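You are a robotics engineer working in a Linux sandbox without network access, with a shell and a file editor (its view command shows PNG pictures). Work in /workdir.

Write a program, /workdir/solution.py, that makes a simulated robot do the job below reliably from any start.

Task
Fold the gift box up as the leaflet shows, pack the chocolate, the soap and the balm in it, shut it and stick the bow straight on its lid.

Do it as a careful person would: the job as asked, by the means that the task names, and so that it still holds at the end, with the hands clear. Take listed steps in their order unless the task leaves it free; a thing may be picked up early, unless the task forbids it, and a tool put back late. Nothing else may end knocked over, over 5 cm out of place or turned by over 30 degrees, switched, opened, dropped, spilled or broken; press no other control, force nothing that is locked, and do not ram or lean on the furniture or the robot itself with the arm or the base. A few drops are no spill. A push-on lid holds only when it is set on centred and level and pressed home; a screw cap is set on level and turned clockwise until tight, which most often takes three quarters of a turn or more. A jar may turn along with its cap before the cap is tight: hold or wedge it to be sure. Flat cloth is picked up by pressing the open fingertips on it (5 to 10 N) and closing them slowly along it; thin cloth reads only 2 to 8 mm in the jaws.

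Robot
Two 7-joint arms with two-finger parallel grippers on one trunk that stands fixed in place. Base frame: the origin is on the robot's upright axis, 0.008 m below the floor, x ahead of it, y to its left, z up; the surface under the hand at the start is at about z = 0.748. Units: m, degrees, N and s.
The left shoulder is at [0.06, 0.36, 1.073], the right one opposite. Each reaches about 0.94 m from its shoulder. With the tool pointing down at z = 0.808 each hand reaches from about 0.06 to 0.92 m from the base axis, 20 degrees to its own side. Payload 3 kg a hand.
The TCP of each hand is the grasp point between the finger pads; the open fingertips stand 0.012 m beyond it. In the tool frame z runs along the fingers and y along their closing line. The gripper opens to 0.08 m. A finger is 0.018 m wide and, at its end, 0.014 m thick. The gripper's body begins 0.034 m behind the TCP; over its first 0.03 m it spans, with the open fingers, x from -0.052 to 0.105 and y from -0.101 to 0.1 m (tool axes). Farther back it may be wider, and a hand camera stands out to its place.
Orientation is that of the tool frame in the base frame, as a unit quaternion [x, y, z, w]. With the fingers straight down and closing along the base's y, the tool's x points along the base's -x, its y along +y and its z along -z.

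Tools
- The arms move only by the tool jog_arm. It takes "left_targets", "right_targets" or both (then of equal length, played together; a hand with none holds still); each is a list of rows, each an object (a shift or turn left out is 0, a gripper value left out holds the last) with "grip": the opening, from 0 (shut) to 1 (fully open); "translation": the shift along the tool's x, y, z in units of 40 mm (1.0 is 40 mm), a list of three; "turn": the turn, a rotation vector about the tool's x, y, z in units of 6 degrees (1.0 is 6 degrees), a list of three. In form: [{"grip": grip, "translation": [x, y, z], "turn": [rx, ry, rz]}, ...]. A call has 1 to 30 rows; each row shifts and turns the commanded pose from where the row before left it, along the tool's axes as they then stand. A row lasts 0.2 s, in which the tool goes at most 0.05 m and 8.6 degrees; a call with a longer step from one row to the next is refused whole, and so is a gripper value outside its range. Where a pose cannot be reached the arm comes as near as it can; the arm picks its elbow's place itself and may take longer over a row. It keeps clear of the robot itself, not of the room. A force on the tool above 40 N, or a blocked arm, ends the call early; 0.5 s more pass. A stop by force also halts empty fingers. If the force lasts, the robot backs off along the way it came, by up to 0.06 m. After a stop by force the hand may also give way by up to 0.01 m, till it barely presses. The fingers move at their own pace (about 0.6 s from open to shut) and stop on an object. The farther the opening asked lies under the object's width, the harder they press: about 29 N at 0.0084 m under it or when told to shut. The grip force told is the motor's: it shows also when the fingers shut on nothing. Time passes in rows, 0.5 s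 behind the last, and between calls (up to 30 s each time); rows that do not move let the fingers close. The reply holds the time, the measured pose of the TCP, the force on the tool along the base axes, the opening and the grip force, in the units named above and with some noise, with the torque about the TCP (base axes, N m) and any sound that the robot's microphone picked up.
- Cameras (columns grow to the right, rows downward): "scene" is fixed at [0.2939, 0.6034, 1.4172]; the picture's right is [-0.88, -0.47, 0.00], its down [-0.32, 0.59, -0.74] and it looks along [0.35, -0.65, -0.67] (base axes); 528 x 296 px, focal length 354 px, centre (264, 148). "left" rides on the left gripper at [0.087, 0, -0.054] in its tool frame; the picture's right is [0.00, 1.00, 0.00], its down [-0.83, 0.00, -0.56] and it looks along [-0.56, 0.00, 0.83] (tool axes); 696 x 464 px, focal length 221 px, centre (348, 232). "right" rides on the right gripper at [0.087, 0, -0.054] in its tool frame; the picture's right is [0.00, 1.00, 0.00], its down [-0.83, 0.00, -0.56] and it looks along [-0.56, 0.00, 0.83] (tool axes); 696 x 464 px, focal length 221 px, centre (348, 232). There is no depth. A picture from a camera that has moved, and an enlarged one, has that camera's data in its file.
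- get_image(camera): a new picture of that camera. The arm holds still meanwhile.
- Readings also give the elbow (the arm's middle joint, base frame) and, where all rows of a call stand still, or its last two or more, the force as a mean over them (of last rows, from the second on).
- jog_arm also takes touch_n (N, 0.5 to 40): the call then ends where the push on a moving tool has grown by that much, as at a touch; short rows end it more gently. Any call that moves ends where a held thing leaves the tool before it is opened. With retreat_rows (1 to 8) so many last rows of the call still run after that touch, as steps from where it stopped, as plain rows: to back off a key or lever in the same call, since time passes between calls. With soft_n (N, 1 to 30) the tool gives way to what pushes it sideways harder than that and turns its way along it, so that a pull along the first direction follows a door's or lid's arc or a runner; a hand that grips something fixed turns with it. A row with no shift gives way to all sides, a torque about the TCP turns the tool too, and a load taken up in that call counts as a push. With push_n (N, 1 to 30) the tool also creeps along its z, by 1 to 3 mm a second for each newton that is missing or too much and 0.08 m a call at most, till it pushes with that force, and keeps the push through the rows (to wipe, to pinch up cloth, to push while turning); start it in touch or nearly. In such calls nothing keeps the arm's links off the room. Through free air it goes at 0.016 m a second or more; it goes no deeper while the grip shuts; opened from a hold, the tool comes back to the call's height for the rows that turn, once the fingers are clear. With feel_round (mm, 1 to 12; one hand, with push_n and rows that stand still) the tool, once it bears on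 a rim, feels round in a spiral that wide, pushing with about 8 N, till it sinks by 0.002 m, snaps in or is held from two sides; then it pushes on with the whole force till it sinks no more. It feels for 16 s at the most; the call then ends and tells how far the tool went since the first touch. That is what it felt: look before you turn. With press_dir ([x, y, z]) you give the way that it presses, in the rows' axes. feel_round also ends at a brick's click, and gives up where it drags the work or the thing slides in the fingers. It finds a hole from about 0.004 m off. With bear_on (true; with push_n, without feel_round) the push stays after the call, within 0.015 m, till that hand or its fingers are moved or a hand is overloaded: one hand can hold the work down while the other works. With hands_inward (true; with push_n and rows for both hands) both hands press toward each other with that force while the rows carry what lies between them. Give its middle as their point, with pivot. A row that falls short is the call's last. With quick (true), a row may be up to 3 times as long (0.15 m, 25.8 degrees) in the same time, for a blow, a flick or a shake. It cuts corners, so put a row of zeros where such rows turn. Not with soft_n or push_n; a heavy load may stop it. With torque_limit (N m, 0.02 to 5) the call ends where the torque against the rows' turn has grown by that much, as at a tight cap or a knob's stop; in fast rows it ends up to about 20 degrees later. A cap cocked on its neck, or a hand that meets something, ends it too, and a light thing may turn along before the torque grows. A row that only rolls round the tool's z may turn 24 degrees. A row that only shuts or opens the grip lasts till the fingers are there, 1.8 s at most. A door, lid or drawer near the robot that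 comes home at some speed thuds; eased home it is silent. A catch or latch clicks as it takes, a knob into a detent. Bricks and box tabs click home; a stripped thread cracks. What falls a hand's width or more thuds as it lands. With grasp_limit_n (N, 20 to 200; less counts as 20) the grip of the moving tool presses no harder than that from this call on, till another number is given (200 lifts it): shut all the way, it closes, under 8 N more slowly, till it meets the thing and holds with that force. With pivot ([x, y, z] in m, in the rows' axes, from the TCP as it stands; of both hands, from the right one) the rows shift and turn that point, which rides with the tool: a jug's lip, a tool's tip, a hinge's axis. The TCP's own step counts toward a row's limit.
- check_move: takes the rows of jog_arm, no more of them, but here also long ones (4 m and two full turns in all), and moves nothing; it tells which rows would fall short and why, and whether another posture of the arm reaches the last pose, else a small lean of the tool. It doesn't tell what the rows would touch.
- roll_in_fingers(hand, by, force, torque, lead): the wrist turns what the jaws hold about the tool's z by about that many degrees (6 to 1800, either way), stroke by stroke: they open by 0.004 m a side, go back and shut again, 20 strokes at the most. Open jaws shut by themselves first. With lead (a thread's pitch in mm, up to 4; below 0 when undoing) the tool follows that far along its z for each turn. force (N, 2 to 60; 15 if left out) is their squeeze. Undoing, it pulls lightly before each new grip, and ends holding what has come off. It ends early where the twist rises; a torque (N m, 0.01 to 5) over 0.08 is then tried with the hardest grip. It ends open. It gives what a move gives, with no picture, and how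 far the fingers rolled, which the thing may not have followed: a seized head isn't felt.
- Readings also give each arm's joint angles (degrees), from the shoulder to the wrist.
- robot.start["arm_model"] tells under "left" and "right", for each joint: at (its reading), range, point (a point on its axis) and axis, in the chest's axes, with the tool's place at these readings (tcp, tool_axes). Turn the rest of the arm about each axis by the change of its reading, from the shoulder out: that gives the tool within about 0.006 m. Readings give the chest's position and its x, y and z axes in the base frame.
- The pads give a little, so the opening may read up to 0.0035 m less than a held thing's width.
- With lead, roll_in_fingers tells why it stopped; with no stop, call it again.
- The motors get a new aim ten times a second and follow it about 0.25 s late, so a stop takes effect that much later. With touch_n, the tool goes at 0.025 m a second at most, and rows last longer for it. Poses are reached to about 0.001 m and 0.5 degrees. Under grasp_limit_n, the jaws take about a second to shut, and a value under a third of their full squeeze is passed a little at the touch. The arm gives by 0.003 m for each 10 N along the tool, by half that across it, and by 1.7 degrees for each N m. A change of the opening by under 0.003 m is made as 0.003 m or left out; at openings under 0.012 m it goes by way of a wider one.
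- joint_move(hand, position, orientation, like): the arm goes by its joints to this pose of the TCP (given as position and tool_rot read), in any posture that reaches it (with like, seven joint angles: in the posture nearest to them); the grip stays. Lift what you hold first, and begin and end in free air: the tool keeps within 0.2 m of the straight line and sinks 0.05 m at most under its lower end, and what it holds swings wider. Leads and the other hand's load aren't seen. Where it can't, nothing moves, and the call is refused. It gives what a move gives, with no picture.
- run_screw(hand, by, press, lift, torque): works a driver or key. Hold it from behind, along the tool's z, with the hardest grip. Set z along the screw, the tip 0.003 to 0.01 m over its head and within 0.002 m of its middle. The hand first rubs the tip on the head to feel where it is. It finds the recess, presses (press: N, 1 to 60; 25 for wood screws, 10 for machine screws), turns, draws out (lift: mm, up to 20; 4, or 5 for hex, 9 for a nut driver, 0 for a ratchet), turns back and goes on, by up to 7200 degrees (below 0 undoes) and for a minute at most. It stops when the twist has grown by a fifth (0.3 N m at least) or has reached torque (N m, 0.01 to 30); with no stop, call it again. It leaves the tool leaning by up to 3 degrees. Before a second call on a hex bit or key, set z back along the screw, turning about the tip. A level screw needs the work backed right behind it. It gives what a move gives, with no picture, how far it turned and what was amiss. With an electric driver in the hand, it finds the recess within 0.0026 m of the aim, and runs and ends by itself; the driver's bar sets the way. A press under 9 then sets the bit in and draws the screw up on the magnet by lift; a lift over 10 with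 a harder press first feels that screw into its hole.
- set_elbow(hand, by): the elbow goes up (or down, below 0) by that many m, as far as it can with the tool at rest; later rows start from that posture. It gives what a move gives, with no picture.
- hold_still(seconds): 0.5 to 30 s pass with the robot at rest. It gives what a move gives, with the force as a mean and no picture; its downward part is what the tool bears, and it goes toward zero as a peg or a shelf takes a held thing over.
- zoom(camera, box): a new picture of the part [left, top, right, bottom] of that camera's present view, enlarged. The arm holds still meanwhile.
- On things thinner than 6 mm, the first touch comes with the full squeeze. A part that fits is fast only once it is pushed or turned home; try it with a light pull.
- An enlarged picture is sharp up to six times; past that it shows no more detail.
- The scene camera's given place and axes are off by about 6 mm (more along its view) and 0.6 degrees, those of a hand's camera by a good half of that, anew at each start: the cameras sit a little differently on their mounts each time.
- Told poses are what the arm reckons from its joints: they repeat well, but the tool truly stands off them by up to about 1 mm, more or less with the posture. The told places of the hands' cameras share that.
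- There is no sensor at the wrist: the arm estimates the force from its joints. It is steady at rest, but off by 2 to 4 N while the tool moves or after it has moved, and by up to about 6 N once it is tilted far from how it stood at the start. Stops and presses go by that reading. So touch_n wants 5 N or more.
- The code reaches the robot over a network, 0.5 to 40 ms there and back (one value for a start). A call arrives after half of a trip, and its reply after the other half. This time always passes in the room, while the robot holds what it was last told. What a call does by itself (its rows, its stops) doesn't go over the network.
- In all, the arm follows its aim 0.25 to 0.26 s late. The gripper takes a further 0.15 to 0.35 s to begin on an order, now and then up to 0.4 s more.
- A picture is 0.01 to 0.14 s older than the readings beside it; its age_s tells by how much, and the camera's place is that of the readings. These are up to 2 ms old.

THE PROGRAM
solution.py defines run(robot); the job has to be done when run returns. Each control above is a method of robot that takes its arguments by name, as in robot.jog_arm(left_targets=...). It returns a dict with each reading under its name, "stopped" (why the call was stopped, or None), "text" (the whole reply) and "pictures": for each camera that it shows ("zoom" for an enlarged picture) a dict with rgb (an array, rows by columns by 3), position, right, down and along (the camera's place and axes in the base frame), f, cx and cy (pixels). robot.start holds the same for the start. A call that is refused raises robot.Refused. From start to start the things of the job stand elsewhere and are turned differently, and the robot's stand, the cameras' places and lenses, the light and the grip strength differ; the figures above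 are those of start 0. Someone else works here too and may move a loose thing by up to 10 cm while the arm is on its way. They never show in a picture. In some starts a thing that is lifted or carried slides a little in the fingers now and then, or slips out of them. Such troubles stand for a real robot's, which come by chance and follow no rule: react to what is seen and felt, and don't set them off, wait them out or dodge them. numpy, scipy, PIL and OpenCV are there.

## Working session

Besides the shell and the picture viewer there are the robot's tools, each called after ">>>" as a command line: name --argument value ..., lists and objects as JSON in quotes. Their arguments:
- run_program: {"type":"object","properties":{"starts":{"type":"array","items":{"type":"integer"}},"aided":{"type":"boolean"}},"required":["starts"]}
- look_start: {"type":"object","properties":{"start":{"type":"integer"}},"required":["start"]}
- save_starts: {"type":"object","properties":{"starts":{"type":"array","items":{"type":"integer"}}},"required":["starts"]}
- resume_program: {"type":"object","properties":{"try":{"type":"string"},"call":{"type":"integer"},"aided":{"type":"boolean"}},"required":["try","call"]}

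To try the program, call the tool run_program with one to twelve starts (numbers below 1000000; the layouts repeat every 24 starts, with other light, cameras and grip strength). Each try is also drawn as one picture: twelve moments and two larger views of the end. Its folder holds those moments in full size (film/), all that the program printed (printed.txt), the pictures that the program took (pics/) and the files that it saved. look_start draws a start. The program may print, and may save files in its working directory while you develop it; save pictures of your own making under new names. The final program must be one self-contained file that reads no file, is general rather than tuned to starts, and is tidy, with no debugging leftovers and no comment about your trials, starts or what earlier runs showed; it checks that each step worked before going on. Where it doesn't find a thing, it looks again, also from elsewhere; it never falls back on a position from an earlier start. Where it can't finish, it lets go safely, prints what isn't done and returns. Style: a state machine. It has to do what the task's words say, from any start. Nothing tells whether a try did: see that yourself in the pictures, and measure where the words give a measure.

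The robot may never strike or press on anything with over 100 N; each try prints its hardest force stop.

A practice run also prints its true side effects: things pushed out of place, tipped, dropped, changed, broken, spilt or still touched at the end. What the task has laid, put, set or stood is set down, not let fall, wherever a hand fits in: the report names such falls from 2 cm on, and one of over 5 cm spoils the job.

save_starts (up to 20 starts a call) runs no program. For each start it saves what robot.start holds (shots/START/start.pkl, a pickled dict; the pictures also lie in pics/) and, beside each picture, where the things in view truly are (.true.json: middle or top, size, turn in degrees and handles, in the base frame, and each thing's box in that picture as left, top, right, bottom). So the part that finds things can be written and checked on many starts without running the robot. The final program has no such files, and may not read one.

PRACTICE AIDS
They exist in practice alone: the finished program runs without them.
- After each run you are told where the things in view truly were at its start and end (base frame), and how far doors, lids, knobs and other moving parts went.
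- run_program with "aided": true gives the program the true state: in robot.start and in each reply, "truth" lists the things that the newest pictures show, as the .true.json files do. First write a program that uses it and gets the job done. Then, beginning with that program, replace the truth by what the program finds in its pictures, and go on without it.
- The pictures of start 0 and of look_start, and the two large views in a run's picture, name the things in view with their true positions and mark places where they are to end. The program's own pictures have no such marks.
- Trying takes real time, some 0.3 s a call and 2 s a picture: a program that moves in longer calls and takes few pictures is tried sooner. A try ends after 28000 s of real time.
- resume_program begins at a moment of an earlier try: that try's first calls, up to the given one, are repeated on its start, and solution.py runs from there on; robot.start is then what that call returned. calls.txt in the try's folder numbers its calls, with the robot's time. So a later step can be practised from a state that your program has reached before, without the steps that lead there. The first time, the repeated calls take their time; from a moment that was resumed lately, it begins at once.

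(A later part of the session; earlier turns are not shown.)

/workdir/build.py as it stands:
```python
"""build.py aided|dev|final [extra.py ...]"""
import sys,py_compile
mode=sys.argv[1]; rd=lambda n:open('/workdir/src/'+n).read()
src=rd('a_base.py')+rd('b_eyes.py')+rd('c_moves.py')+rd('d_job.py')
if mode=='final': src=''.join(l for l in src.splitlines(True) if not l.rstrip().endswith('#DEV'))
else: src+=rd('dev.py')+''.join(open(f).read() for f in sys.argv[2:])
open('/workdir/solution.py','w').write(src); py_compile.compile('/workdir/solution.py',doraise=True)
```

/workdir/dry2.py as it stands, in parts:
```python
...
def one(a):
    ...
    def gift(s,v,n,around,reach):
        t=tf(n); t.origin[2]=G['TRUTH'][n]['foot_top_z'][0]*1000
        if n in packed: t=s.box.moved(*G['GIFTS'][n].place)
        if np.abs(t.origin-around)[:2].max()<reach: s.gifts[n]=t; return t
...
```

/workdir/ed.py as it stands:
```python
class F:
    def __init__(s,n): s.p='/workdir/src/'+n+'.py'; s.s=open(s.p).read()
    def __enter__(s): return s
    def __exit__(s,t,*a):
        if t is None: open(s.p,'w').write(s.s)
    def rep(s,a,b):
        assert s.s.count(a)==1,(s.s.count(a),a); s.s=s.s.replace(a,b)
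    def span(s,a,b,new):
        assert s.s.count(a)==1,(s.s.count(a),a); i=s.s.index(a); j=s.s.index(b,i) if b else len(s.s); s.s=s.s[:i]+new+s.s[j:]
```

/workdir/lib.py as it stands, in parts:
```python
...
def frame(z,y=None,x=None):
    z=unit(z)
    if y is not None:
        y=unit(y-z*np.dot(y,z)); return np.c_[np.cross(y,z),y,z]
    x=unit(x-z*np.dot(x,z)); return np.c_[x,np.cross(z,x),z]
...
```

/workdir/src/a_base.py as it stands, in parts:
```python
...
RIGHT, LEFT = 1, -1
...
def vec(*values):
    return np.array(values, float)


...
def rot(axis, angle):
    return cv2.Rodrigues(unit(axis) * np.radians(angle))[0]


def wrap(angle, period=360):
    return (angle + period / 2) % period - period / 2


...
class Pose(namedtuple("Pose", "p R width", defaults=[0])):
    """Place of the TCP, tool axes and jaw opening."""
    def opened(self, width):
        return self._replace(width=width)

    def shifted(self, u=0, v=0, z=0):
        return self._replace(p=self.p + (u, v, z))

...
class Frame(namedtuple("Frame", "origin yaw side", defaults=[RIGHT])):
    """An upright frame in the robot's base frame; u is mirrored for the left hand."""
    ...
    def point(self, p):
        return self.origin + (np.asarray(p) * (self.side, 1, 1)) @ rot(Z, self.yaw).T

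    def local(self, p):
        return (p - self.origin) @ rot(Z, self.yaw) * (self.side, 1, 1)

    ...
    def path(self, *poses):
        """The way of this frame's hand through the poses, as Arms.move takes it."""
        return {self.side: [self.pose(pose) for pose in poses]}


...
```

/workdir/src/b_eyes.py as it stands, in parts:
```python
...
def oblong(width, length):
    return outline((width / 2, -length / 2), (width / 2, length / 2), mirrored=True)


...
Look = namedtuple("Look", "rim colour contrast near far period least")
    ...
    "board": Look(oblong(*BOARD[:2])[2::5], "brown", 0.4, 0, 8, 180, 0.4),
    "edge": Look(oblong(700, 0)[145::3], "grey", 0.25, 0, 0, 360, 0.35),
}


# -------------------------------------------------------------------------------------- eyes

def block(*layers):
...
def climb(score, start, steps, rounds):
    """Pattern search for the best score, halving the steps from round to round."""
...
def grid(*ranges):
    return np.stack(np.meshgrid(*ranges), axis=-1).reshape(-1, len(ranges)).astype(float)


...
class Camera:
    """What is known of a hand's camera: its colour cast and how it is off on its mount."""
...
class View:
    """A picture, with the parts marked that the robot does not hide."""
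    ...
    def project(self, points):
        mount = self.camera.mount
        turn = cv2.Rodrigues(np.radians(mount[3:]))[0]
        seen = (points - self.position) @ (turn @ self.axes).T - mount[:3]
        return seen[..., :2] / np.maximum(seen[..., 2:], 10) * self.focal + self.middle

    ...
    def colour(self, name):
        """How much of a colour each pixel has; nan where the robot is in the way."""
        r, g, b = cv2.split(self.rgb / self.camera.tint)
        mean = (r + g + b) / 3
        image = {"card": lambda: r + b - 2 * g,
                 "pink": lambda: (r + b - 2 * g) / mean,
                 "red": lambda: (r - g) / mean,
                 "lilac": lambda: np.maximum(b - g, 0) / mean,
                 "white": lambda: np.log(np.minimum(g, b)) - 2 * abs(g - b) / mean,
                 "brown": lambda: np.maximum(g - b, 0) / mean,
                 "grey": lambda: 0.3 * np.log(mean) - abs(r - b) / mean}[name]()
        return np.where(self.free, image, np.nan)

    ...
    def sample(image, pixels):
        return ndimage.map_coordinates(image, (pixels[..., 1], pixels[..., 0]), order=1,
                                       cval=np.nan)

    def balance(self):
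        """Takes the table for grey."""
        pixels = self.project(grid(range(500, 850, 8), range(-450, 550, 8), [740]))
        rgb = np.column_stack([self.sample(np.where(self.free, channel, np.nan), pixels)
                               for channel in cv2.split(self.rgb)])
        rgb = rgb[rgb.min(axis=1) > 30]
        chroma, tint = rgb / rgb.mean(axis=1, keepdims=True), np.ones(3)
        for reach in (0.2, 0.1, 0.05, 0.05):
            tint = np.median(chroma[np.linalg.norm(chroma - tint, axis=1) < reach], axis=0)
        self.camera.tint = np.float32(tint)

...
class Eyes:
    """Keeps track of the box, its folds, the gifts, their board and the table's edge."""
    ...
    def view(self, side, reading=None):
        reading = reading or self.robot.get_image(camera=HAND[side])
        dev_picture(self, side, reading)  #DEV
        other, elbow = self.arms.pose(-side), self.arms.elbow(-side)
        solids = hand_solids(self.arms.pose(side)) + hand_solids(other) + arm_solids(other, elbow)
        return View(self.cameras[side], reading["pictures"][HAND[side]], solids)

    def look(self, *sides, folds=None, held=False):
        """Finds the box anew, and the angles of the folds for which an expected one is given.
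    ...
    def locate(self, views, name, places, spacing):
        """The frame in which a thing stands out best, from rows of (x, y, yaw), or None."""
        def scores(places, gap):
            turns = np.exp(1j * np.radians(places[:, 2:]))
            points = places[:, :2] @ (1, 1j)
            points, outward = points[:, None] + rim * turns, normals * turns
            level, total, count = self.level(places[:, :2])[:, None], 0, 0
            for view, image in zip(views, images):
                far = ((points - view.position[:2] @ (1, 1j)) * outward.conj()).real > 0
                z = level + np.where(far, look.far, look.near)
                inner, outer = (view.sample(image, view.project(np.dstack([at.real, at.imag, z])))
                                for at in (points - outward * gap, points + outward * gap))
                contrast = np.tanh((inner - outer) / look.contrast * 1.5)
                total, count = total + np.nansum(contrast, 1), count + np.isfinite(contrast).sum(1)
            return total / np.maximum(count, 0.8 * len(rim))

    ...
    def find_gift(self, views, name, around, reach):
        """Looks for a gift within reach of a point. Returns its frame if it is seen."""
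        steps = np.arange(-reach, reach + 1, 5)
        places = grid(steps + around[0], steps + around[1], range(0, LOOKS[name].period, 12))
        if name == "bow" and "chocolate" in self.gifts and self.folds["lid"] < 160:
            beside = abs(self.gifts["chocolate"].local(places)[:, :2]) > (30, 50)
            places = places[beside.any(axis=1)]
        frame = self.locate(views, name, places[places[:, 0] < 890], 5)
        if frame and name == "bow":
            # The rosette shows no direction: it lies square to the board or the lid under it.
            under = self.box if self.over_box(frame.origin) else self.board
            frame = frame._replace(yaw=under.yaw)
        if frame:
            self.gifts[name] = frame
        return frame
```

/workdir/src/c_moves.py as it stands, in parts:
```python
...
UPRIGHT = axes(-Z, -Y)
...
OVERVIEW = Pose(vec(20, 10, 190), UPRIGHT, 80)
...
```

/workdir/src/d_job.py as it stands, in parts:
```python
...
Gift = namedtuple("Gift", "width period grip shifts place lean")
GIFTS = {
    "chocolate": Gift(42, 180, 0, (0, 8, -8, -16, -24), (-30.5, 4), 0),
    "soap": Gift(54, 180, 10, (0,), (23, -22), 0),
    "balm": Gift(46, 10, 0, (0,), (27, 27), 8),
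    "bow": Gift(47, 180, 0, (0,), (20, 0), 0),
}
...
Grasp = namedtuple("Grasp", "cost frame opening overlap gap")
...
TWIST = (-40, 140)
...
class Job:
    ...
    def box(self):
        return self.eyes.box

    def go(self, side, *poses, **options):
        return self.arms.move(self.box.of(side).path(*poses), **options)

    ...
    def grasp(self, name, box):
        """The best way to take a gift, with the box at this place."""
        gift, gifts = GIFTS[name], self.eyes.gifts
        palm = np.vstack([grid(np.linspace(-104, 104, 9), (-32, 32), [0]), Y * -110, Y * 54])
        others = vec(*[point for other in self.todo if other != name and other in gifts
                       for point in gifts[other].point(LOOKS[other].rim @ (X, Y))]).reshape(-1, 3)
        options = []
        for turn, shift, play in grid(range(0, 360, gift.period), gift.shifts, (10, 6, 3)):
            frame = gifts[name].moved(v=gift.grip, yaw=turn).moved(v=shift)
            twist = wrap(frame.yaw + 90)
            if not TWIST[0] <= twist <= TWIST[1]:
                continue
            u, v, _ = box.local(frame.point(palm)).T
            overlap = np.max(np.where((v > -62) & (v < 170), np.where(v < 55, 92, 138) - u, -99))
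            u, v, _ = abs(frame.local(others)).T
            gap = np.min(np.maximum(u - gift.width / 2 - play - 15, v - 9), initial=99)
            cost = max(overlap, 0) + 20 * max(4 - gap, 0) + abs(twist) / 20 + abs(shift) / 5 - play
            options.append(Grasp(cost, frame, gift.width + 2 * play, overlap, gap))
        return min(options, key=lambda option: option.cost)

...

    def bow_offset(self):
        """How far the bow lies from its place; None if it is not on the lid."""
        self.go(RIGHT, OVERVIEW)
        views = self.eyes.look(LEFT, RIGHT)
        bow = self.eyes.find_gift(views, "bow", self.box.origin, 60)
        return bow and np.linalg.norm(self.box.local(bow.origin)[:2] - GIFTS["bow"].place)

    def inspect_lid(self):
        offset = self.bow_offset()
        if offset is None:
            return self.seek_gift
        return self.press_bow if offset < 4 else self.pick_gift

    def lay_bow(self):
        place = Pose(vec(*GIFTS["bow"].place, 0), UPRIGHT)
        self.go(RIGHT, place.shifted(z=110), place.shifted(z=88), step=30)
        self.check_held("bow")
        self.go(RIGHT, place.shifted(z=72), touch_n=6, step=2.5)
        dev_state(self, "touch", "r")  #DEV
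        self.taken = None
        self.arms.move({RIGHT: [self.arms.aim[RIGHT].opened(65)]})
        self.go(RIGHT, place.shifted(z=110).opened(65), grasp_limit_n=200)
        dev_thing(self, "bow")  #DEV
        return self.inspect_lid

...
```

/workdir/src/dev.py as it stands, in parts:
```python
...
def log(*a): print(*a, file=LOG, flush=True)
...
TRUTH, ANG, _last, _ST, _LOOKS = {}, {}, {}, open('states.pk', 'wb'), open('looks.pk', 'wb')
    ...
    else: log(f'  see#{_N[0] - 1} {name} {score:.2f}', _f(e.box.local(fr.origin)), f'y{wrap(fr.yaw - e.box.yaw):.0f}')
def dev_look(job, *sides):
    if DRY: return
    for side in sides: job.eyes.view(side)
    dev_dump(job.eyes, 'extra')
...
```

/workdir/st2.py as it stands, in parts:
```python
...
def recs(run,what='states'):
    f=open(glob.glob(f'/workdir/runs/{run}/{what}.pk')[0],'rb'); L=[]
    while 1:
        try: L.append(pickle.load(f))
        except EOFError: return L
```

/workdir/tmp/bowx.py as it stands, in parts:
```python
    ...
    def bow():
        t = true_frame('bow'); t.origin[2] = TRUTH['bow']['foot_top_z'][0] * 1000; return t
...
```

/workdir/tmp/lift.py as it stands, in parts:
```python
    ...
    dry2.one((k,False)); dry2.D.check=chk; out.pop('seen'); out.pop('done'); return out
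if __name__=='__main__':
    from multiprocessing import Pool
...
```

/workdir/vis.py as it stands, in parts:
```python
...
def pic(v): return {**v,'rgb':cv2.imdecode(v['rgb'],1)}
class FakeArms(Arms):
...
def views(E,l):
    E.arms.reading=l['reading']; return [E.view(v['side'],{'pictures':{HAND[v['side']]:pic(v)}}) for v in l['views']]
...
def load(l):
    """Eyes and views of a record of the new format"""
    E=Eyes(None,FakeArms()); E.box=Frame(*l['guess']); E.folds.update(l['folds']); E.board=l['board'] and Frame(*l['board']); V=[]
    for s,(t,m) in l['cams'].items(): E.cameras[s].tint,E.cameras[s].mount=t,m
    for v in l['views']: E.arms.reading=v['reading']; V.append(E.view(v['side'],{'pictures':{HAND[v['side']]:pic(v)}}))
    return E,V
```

```bash
cd /workdir && cat vis.py | head -40; cat > tmp/bowd.py <<'E'
import sys; sys.path.insert(0,'/workdir')
from vis import *
import glob,pickle
def over():
    out=[]
    for f in sorted(glob.glob('/workdir/runs/067*/bows.pk')):
        f=open(f,'rb')
        while 1:
            try: d=pickle.load(f)
            except EOFError: break
            c=Camera(); c.tint=d['tint']
            out.append((View(c,pic(d['zoom']),[]),View(c,pic(d['plain']),[]),Frame(*d['bow'])))
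    return out
def old():
    out=[]
    for r in sorted(glob.glob('/workdir/runs/06[356]*')):
        r=r.split('/')[-1]
        for l in st2.recs(r,'looks'):
            if l['what']=='bow' and l['state'] in('pick_gift','seek_gift') or l['what']=='box' and l['state']=='press_bow':
                E,V=load(l); t=l['truth']['bow']; fr=Frame(vec(*t['centre'][:2],t['foot_top_z'][0])*1000,t['yaw'])
                if 'bow' in l['views'][-1]['fresh']: out.append((r,l['state'],E,V[-1],fr))
    return out
E
python3 - <<'E'
import sys; sys.path.insert(0,'/workdir/tmp')
from bowd import *
D=over(); print(len(D)); ims=[]
g=grid(np.linspace(-28,28,170),np.linspace(28,-28,170)); r=np.hypot(*g.T); P=np.column_stack([g,np.interp(r,(0,7,14,22),(21,21,16,9))])
for z,p,fr in D[:32]:
    px=z.project(fr.point(P)).reshape(170,170,2).astype(np.float32); im=cv2.remap(z.rgb,px,None,1); ims.append(im/np.median(im[50:120,50:120,0])*130)
ims[-1]=np.mean(ims,0)
cv2.imwrite('/workdir/tmp/m.png',np.vstack([np.hstack(ims[i:i+8]) for i in range(0,32,8)])[...,::-1])
E
```

```text
"""vision dev helpers: G = namespace of the sources"""
import os
os.environ['OMP_NUM_THREADS']=os.environ['OPENBLAS_NUM_THREADS']='1'
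import numpy as np,cv2,pickle,glob,st2,collections
cv2.setNumThreads(1)
exec(compile(open('/workdir/src/a_base.py').read()+open('/workdir/src/b_eyes.py').read(),'eyes','exec'),globals())
def tfolds(ang):
    g=lambda n:ang.get(n,0); F=collections.defaultdict(float,front=g('f'),back=g('b'),lid=g('b')+g('lid'),tuck=g('tuck'))
    for s,m in((1,'r'),(-1,'l')):
        for n,k in(('front ear','fe'),('back ear','be'),('wing','w'),('outer','o'),('top','t'),('inner','i')): F[n,s]=g(m+k)
    return F
def tframe(T,n='gift box'):
    t=T[n]; return Frame(vec(*t['centre'])*1000,t['yaw'])
def pic(v): return {**v,'rgb':cv2.imdecode(v['rgb'],1)}
class FakeArms(Arms):
    def __init__(s): pass
def dev_picture(*a): pass
NOTE={}
def dev_fit(e,g,f,share): NOTE['share']=share
def dev_note(*a): NOTE['note']=a
def dev_gift(e,n,fr,sc): NOTE['gift']=fr,sc
def views(E,l):
    E.arms.reading=l['reading']; return [E.view(v['side'],{'pictures':{HAND[v['side']]:pic(v)}}) for v in l['views']]
def ff(v,d=1): return ','.join(f'{x:.{d}f}' for x in np.ravel(v))
def err(E,l):
    t=tframe(l['truth']); return np.r_[t.local(E.box.origin),wrap(E.box.yaw-t.yaw)]
def survey(L,touch=True):
    E=Eyes(None,FakeArms()); V=views(E,L[0])
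    for v in V: v.balance()
    V+=views(E,L[1])+views(E,L[2]); E.calibrate(V,10); E.e0=E.e1=err(E,L[0]); E.sh=NOTE['share']
    if touch:
        E.box.origin[2]=tframe(L[0]['truth']).origin[2]; E.calibrate(V,0.1)
    E.e2=err(E,L[0]); return E,V
def plan(L):
    """(index, tag, assumed folds, fitted folds) as the job would give them"""
    n=collections.Counter(); out=[]; closed=False
    for i,l in enumerate(L):
        if l['what']!='box' or i<3: continue
        s=l['state']; n[s]+=1; k=n[s]; side=1 if n['hold_front']<2 else -1; A={}; F={}
        if s=='hold_front': F={'front':50,'back':77,'lid':88} if k==1 else {'lid':97}
28Traceback (most recent call last):
  File "<stdin>", line 8, in <module>
    return _nx.concatenate(arrs, 0, dtype=dtype, casting=casting)
           ~~~~~~~~~~~~~~~^^^^^^^^^^^^^^^^^^^^^^^^^^^^^^^^^^^^^^^
ValueError: all the input array dimensions except for the concatenation axis must match exactly, but along dimension 1, the array at index 0 has size 1360 and the array at index 3 has size 680
```

View /workdir/tmp/m.png

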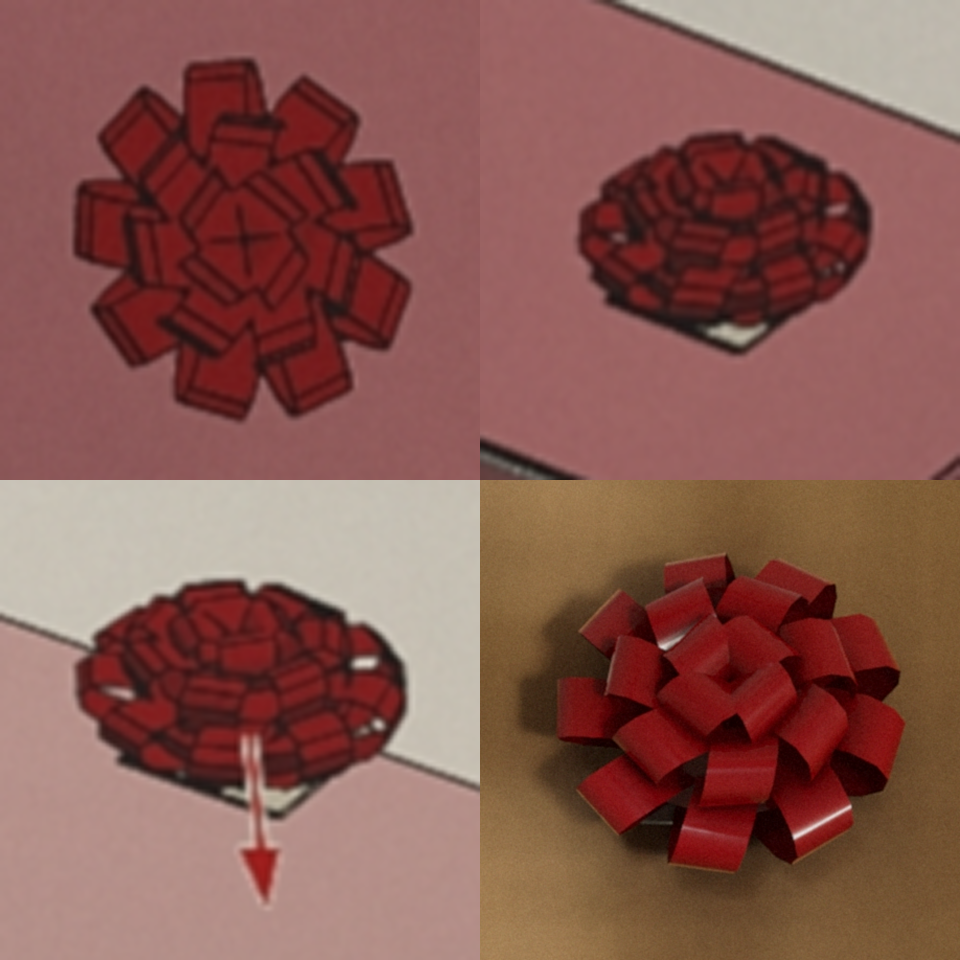

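```bash
cd /workdir && python3 - <<'E'
import sys; sys.path.insert(0,'/workdir/tmp')
from bowd import *
D=over(); print(len(D)); ims=[]
g=grid(np.linspace(-28,28,190),np.linspace(28,-28,190)); r=np.hypot(*g.T); P=np.column_stack([g,np.interp(r,(0,7,14,22),(21,21,16,9))])
for z,p,fr in D[:28]:
    px=z.project(fr.point(P)).reshape(190,190,2).astype(np.float32); im=cv2.remap(z.rgb,px,None,1); ims.append(im/np.median(im[50:140,50:140,0])*130)
cv2.imwrite('/workdir/tmp/m.png',np.hstack([np.vstack(ims[i:i+4]) for i in range(0,28,4)])[...,::-1])
E
```

```text
28[ WARN:0@1.114] global loadsave.cpp:1063 imwrite_ Unsupported depth image for selected encoder is fallbacked to CV_8U.
```

View /workdir/tmp/m.png

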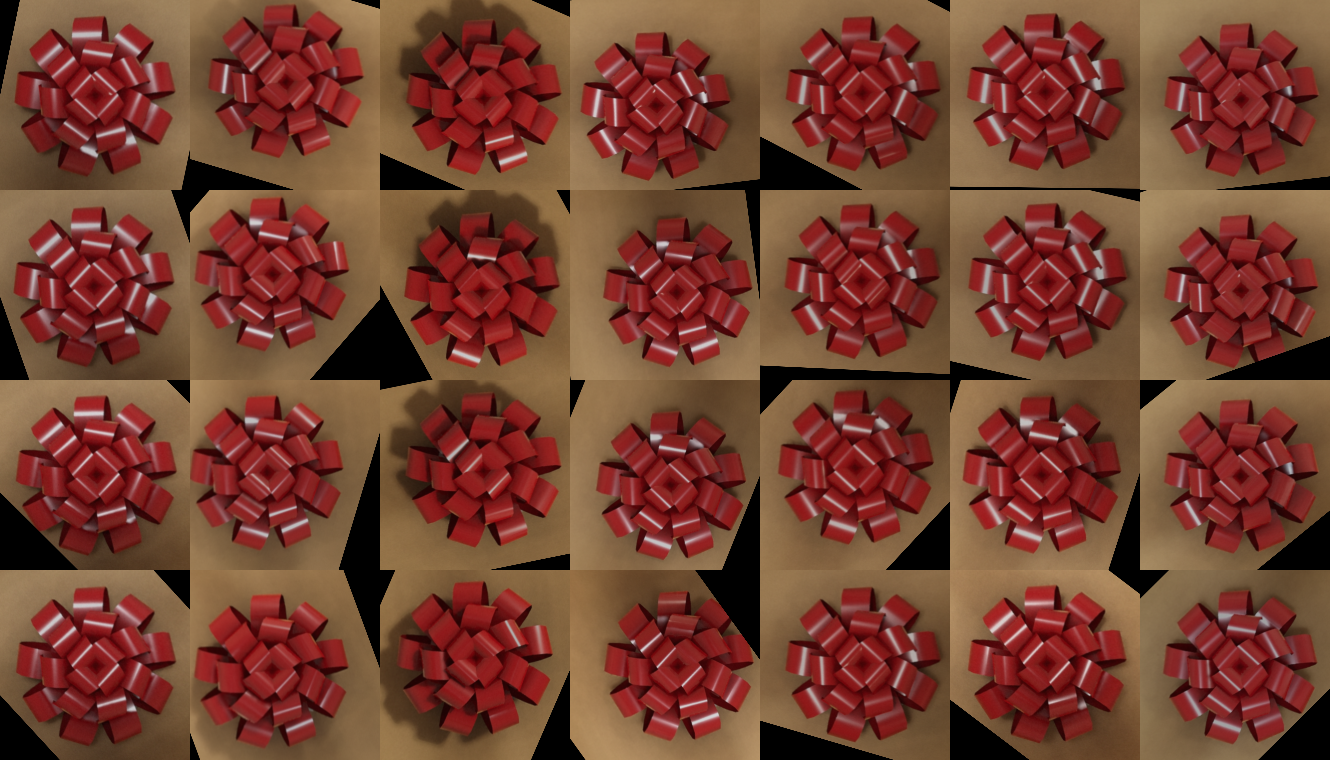

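```bash
cd /workdir && cat > tmp/bowf.py <<'E'
import sys; sys.path.insert(0,'/workdir/tmp')
from bowd import *
import os
if not os.path.exists('/workdir/tmp/bowset.pk'):
    S=[]
    for z,p,fr in over(): S+=[('zoom',z,fr),('plain',p,fr)]
    for r,s,E,v,fr in old(): S.append((s,v,fr))
    T=[]
    for s,v,fr in S:
        E=Eyes(None,FakeArms()); E.level=lambda pl:np.full(len(pl),fr.origin[2]); g=E.locate([v],'bow',grid(np.arange(-10,11,5)+fr.origin[0],np.arange(-10,11,5)+fr.origin[1],[0]),5)
        if g: T.append((s,v,g._replace(yaw=fr.yaw)))
    pickle.dump(T,open('/workdir/tmp/bowset.pk','wb'))
T=pickle.load(open('/workdir/tmp/bowset.pk','rb'))
def model(rings):
    P=[];N=[];Zs=[]
    for n,ph,R,z,L,z2,w in rings:
        t=np.exp(1j*np.radians(ph+np.arange(n)*360/n))[:,None]
        p=np.r_[R+1j*np.linspace(-3.5,3.5,3),R-L+1j*w,R-L-1j*w]; nn=np.r_[1,1,1,1j,-1j]
        P.append((t*p).ravel());N.append((t*nn).ravel());Zs.append(np.tile([z,z,z,z2,z2],n))
    return map(np.hstack,(P,N,Zs))
def image(v,kind):
    r,g,b=cv2.split(v.rgb/v.camera.tint)
    return np.log(np.maximum(r-kind*g,0)+6)
def scores(v,fr,rings,kind=1.3,gap=.8,c=.3,yaws=np.arange(0,360,4),st=np.arange(-2,2.1,1)):
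    P,N,z=model(rings); im=image(v,kind); G=grid(st,st,yaws); t=np.exp(1j*np.radians(G[:,2:]+fr.yaw)); o=(G[:,:2]+fr.origin[:2])@(1,1j)
    a,b=(cv2.remap(im,np.float32(v.project(np.dstack([q.real,q.imag,q.real*0+z+fr.origin[2]]))),None,1) for q in(o[:,None]+(P+s*N*gap)*t for s in(-1,1)))
    return np.tanh((a-b)/c).mean(1).reshape(-1,len(yaws)).max(0)
def report(rings,**k):
    R=collections.defaultdict(list)
    for s,v,fr in T:
        sc=scores(v,fr,rings,**k); y=wrap(np.arange(0,360,4)); R[s].append((sc[abs(y)<9].max(),sc[abs(y)<9].max()-sc[abs(y)>15].max()))
    print(k,*[f'{s}:{np.mean(r,0)[0]:.2f} m{np.mean(r,0)[1]:.2f}/{np.min(r,0)[1]:.2f} bad{sum(x[1]<0 for x in r)}/{len(r)}' for s,r in R.items()],flush=True)
R0=[(9,14,23,8,2,9,4.7),(7,36,15.5,15,2,16,4.7),(4,45,7.5,20,2,21,4.7)]
if __name__=='__main__': report(R0)
E
time python3 tmp/bowf.py
```

```text
{} zoom:0.68 m0.06/-0.01 bad2/28 plain:0.74 m0.03/-0.02 bad5/24 seek_gift:0.51 m-0.02/-0.04 bad20/21 pick_gift:0.53 m0.01/-0.03 bad9/36 press_bow:0.58 m0.01/-0.01 bad3/25
real	0m13.518s
user	0m9.240s
sys	0m3.277s
```

```bash
cd /workdir && cat > tmp/bowo.py <<'E'
import sys; sys.path.insert(0,'/workdir/tmp')
import bowf; from bowf import *
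from multiprocessing import Pool
def model(x):
    P=[];N=[];Zs=[]
    for ang,(R,z,L,z2,w) in zip(np.split(x[:20],[9,16]),x[20:].reshape(3,5)):
        t=np.exp(1j*np.radians(ang))[:,None]
        p=np.r_[R+1j*np.linspace(-3.2,3.2,2),R-L+1j*w,R-L-1j*w]; nn=np.r_[1,1,1j,-1j]
        P.append((t*p).ravel());N.append((t*nn).ravel());Zs.append(np.tile([z,z,z2,z2],len(t)))
    return map(np.hstack,(P,N,Zs))
bowf.model=model
_im=bowf.image; C={}
bowf.image=lambda v,k:C[id(v),k] if (id(v),k) in C else C.setdefault((id(v),k),_im(v,k))
x=np.r_[13,52,94,135,175,215,257,296,335, 38,87,137,185,245,292,345, 45,135,225,315, 23,8,2,9,4.7, 15.5,15,2,16,4.7, 7.5,20,2,21,4.7].astype(float)
U=[t for t in T if t[0] in('zoom','pick_gift')]
def obj(x): return np.mean([scores(v,fr,x,yaws=[0],st=np.arange(-2,2.1,.5))[0] for s,v,fr in U])
if __name__=='__main__':
    report(x); x=climb(obj,x,[3]*20+[1,2,0.01,2,.5]*3,3); print(np.round(x,1).tolist()); np.save('/workdir/tmp/bowx.npy',x)
    for k in({},{'kind':0},{'kind':1},{'kind':.6},{'gap':.5},{'gap':1.2},{'c':.15},{'c':.6}): report(x,**k)
E
time python3 tmp/bowo.py
```

```text
{} zoom:0.68 m0.04/-0.04 bad4/28 plain:0.72 m0.04/-0.03 bad4/24 seek_gift:0.49 m-0.03/-0.05 bad20/21 pick_gift:0.53 m0.01/-0.03 bad8/36 press_bow:0.57 m0.01/-0.03 bad5/25
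[16.8, 55.0, 94.0, 134.2, 175.0, 215.0, 253.2, 294.5, 335.0, 36.5, 87.0, 136.2, 188.0, 237.5, 288.2, 342.8, 48.8, 136.5, 225.8, 318.8, 22.5, 11.0, 2.0, 12.0, 4.7, 15.5, 17.0, 2.0, 18.0, 4.2, 8.2, 23.5, 2.1, 19.0, 4.2]
{} zoom:0.81 m0.21/0.13 bad0/28 plain:0.77 m0.11/0.07 bad0/24 seek_gift:0.53 m-0.02/-0.06 bad17/21 pick_gift:0.65 m0.06/-0.08 bad3/36 press_bow:0.61 m0.07/0.00 bad0/25
{'kind': 0} zoom:0.44 m0.09/-0.04 bad3/28 plain:0.41 m0.13/0.07 bad0/24 seek_gift:0.20 m0.02/0.00 bad0/21 pick_gift:0.30 m0.06/-0.00 bad1/36 press_bow:0.31 m0.05/0.01 bad0/25
{'kind': 1} zoom:0.82 m0.23/0.14 bad0/28 plain:0.78 m0.16/0.11 bad0/24 seek_gift:0.44 m0.02/-0.00 bad2/21 pick_gift:0.55 m0.08/-0.01 bad2/36 press_bow:0.52 m0.08/0.02 bad0/25
{'kind': 0.6} zoom:0.73 m0.24/0.16 bad0/28 plain:0.67 m0.18/0.13 bad0/24 seek_gift:0.30 m0.03/0.01 bad0/21 pick_gift:0.39 m0.07/0.01 bad0/36 press_bow:0.39 m0.06/0.03 bad0/25
{'gap': 0.5} zoom:0.74 m0.21/0.08 bad0/28 plain:0.70 m0.10/0.05 bad0/24 seek_gift:0.45 m-0.01/-0.05 bad16/21 pick_gift:0.56 m0.06/-0.06 bad2/36 press_bow:0.50 m0.06/-0.00 bad1/25
{'gap': 1.2} zoom:0.83 m0.19/0.12 bad0/28 plain:0.81 m0.11/0.05 bad0/24 seek_gift:0.58 m-0.01/-0.07 bad18/21 pick_gift:0.70 m0.05/-0.08 bad3/36 press_bow:0.67 m0.06/-0.00 bad1/25
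{'c': 0.15} zoom:0.85 m0.22/0.11 bad0/28 plain:0.83 m0.12/0.06 bad0/24 seek_gift:0.61 m-0.01/-0.06 bad15/21 pick_gift:0.74 m0.06/-0.09 bad3/36 press_bow:0.72 m0.05/-0.01 bad2/25
{'c': 0.6} zoom:0.72 m0.17/0.11 bad0/28 plain:0.67 m0.09/0.05 bad0/24 seek_gift:0.41 m-0.01/-0.04 bad16/21 pick_gift:0.50 m0.05/-0.05 bad2/36 press_bow:0.42 m0.05/-0.01 bad1/25
real	1m42.754s
user	1m30.243s
sys	0m10.277s
```

```bash
cd /workdir && cat > tmp/bowp.py <<'E'
import sys; sys.path.insert(0,'/workdir/tmp')
import bowf; from bowo import *
def model(x):
    P=[];N=[];Zs=[]
    for n,(ph,R,z) in zip((9,7,4),x[:9].reshape(3,3)):
        t=np.exp(1j*np.radians(ph+np.arange(n)*360/n))[:,None]; L,w,a=x[9:]
        p=np.r_[R+1j*a,R-1j*a,R-L+1j*w,R-L-1j*w]; nn=np.r_[1,1,1j,-1j]
        P.append((t*p).ravel());N.append((t*nn).ravel());Zs.append(np.full(4*n,z))
    return map(np.hstack,(P,N,Zs))
bowf.model=model
x=np.r_[15,22.5,11.5, 35.5,15.5,17.5, 47,8.2,21.5, 2,4.4,3.2]
U=[t for t in T if t[0] in('plain','pick_gift','press_bow')]
def obj(x):
    m=[]
    for s,v,fr in U: sc=scores(v,fr,x,kind=.6,yaws=np.arange(0,360,40)); m.append(sc[0]*1.3-sc[1:].max())
    return np.mean(m)-np.std(m)*.5
report(x,kind=.6); x=climb(obj,x,[2,1,2]*3+[1,.5,1],2); print(np.round(x,1).tolist())
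for k in({'kind':.6},{'kind':.5},{'kind':.75},{'kind':.6,'gap':1},{'kind':.6,'gap':1.3},{'kind':.6,'c':.15},{'kind':.6,'gap':1,'c':.2}): report(x,**k)
E
time python3 tmp/bowp.py
```

```text
{'kind': 0.6} zoom:0.74 m0.19/0.10 bad0/28 plain:0.69 m0.14/0.09 bad0/24 seek_gift:0.29 m0.01/-0.01 bad3/21 pick_gift:0.40 m0.04/-0.00 bad1/36 press_bow:0.41 m0.06/0.02 bad0/25
[16.0, 22.5, 13.5, 35.5, 14.5, 20.5, 50.0, 8.7, 21.5, 3.0, 4.4, 2.2]
{'kind': 0.6} zoom:0.75 m0.27/0.15 bad0/28 plain:0.75 m0.22/0.19 bad0/24 seek_gift:0.31 m0.03/0.01 bad0/21 pick_gift:0.46 m0.13/0.06 bad0/36 press_bow:0.45 m0.12/0.07 bad0/25
{'kind': 0.5} zoom:0.74 m0.27/0.16 bad0/28 plain:0.72 m0.23/0.19 bad0/24 seek_gift:0.28 m0.03/0.01 bad0/21 pick_gift:0.44 m0.13/0.06 bad0/36 press_bow:0.43 m0.12/0.07 bad0/25
{'kind': 0.75} zoom:0.75 m0.24/0.12 bad0/28 plain:0.78 m0.20/0.17 bad0/24 seek_gift:0.35 m0.03/0.01 bad0/21 pick_gift:0.49 m0.12/0.06 bad0/36 press_bow:0.48 m0.12/0.08 bad0/25
{'kind': 0.6, 'gap': 1} zoom:0.79 m0.26/0.15 bad0/28 plain:0.79 m0.21/0.17 bad0/24 seek_gift:0.36 m0.04/0.01 bad0/21 pick_gift:0.49 m0.13/0.05 bad0/36 press_bow:0.49 m0.12/0.08 bad0/25
{'kind': 0.6, 'gap': 1.3} zoom:0.82 m0.22/0.16 bad0/28 plain:0.82 m0.17/0.15 bad0/24 seek_gift:0.41 m0.04/0.01 bad0/21 pick_gift:0.52 m0.13/0.05 bad0/36 press_bow:0.53 m0.12/0.08 bad0/25
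{'kind': 0.6, 'c': 0.15} zoom:0.83 m0.28/0.19 bad0/28 plain:0.87 m0.20/0.16 bad0/24 seek_gift:0.48 m0.05/0.01 bad0/21 pick_gift:0.57 m0.14/0.05 bad0/36 press_bow:0.60 m0.14/0.09 bad0/25
{'kind': 0.6, 'gap': 1, 'c': 0.2} zoom:0.85 m0.27/0.18 bad0/28 plain:0.86 m0.19/0.15 bad0/24 seek_gift:0.46 m0.04/0.01 bad0/21 pick_gift:0.55 m0.14/0.05 bad0/36 press_bow:0.58 m0.13/0.09 bad0/25
real	0m53.217s
user	0m41.757s
sys	0m9.658s
```

```bash
cd /workdir && python3 - <<'E'
from ed import F
with F('b_eyes') as f:
    f.rep('''    "edge": Look(oblong(700, 0)[145::3], "grey", 0.25, 0, 0, 360, 0.35),
}
''','''    "edge": Look(oblong(700, 0)[145::3], "grey", 0.25, 0, 0, 360, 0.35),
}
# The bow's loops lie in three rings. For each loop: its direction, reach and height.
LOOPS = vec(*[(first + 360 * k / count, reach, height) for count, first, reach, height in (
    (9, 16, 22.5, 13.5), (7, 35.5, 14.5, 20.5), (4, 50, 8.7, 21.5)) for k in range(count)])
''')
    f.rep('''                 "red": lambda: (r - g) / mean,
''','''                 "red": lambda: (r - g) / mean,
                 "ribbon": lambda: np.log(np.maximum(r - 0.6 * g, 0) + 6),
''')
    f.rep('''    def balance(self):
''','''    def fall(self, image, points, outward, z):
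        """How much the image falls off outward across points that are given as x + iy."""
        inner, outer = (np.dstack(np.broadcast_arrays(at.real, at.imag, z))
                        for at in (points - outward, points + outward))
        return self.sample(image, self.project(inner)) - self.sample(image, self.project(outer))

    def balance(self):
''')
    f.span('''                inner, outer = (view.sample(image, view.project(np.dstack([at.real''','''                total, count = total''','''                fall = view.fall(image, points, outward * gap, z)
                contrast = np.tanh(fall / look.contrast * 1.5)
''')
    f.span('''            # The rosette shows no direction''',None,'''            frame = frame._replace(yaw=self.bow_yaw(views[-1], frame.origin))
        if frame:
            self.gifts[name] = frame
        return frame

    @staticmethod
    def bow_yaw(view, middle):
        """The yaw at which the ends and sides of the bow's loops fit the picture best."""
        places = grid(np.arange(-2, 3) + middle[0], np.arange(-2, 3) + middle[1], range(0, 360, 2))
        direction, reach, height = LOOPS.T
        turns = np.exp(1j * np.radians(places[:, 2:] + direction))
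        image, total = view.colour("ribbon"), 0
        for spot, outward in ((2.2j, 1), (-2.2j, 1), (4.4j - 3, 1j), (-4.4j - 3, -1j)):
            points = places[:, :2] @ [[1], [1j]] + turns * (reach + spot)
            fall = view.fall(image, points, turns * outward, middle[2] + height)
            total += np.nansum(np.tanh(fall * 5), axis=1)
        dev_yaw(places[np.argmax(total), 2], total.max() / 80)  #DEV
        return places[np.argmax(total), 2]


''')
with F('dev') as f:
    f.rep('def dev_look(','''def dev_yaw(y, s): log(f'  bow yaw {y:.0f} {s:.2f}', *([f"err {wrap(y - TRUTH['bow']['yaw']):.0f}"] if 'bow' in TRUTH else []))
def dev_look(''')
with F('d_job') as f:
    f.rep('Gift(47, 180, 0,','Gift(47, 10, 0,')
    f.rep('''            options.append(Grasp(''','''            if name == "bow":
                # To lay the bow straight, the hand has to stand to the box as it does to the bow.
                cost += abs(wrap(turn)) / 10 + 20 * max(abs(wrap(turn - np.mean(TWIST))) - 80, 0)
            options.append(Grasp(''')
    f.span('    def bow_offset(self):','        self.go(RIGHT, place.shifted(z=110), place.shifted(z=88)','''    def find_bow(self):
        """The bow's frame if it is on the lid."""
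        self.go(RIGHT, OVERVIEW)
        return self.eyes.find_gift(self.eyes.look(LEFT, RIGHT), "bow", self.box.origin, 60)

    def in_place(self, bow, distance, angle):
        offset = self.box.local(bow.origin)[:2] - GIFTS["bow"].place
        return np.linalg.norm(offset) < distance and abs(wrap(bow.yaw - self.box.yaw)) < angle

    def inspect_lid(self):
        if not (bow := self.find_bow()):
            return self.seek_gift
        return self.press_bow if self.in_place(bow, 4, 8) else self.pick_gift

    def lay_bow(self):
        turn = rot(Z, self.taken.yaw - self.eyes.gifts["bow"].yaw)
        place = Pose(vec(*GIFTS["bow"].place, 0), turn @ UPRIGHT)
''')
    f.rep('''        offset = self.bow_offset()
        if push < 8 or offset is None or offset > 6:
''','''        bow = self.find_bow()
        if push < 8 or not bow or not self.in_place(bow, 6, 12):
''')
E
echo "def dev_yaw(*a): pass" >> vis.py; tail -5 src/b_eyes.py | cat -A | tail -4; head -3 src/c_moves.py
python3 - <<'E'
import sys; sys.path.insert(0,'/workdir/tmp')
from bowf import *
R=collections.defaultdict(list)
for s,v,fr in T: R[s].append(wrap(Eyes.bow_yaw(v,fr.origin)-fr.yaw))
for s,r in R.items(): print(s,np.round(np.mean(r),1),np.min(r),np.max(r))
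E
sed -i "s/if n in packed: t=s.box.moved(\*G\['GIFTS'\]\[n\].place)/if n=='bow': t=t.moved(yaw=float(os.environ.get('BOWYAW',0)))\n        if n in packed: t=s.box.moved(*G['GIFTS'][n].place)/" dry2.py
for y in 0 100 170 -170 -110; do echo yaw $y; BOWYAW=$y python3 dry2.py 0 2 6 15 19 22 | grep -E "_gift|bow|inspect_lid|SHORT|setback"; done
```

```text
        dev_yaw(places[np.argmax(total), 2], total.max() / 80)  #DEV$
        return places[np.argmax(total), 2]$
$
$
# -------------------------------------------------------------------------------- hand poses

TIP = vec(0, 0, 12)
zoom 0.6 -2.0 3.0
plain -0.2 -2.0 1.0
seek_gift -0.3 -2.0 1.0
pick_gift 0.2 -2.0 2.0
press_bow 0.0 -1.0 1.0
yaw 0
yaw 100
yaw 170
yaw -170
670 inspect_lid r.SHORT:-864(s2 x1) rJ4:1(s2 x1) rJ5:4(s2 x1) rJ7:0(s2 x1)
677 lay_bow r.SHORT:-647(s2 x1) rJ7:0(s2 x1)
679 lay_bow r.SHORT:-642(s2 x1) rJ7:0(s2 x1)
682 lay_bow r.SHORT:-642(s2 x1) rJ7:0(s2 x1)
683 lay_bow r.SHORT:-654(s2 x1) rJ7:0(s2 x1)
690 press_bow r.SHORT:-829(s2 x1)
692 press_bow r.SHORT:-824(s2 x1)
697 press_bow r.SHORT:-829(s2 x1)
698 press_bow r.SHORT:-864(s2 x1)
701 press_bow r.SHORT:-726(s2 x1)
yaw -110
```

```bash
cd /workdir && python3 - <<'E'
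from ed import F
with F('d_job') as f:
    f.rep('''        self.go(RIGHT, place.shifted(z=110), place.shifted(z=88), step=30)
''','''        above = place.shifted(z=110)
        self.go(RIGHT, above._replace(R=UPRIGHT), above, place.shifted(z=88), step=30)
''')
    f.rep('place.shifted(z=110).opened(65)','above.opened(65)')
E
for y in 180 -170 -160; do echo yaw $y; BOWYAW=$y python3 dry2.py 0 2 6 15 19 22 | grep -E "_gift|bow|inspect_lid|SHORT|setback"; done; python3 dry2.py | grep -E "_gift|bow|inspect_lid|SHORT|setback";  python3 build.py dev
```

```text
yaw 180
yaw -170
yaw -160
```

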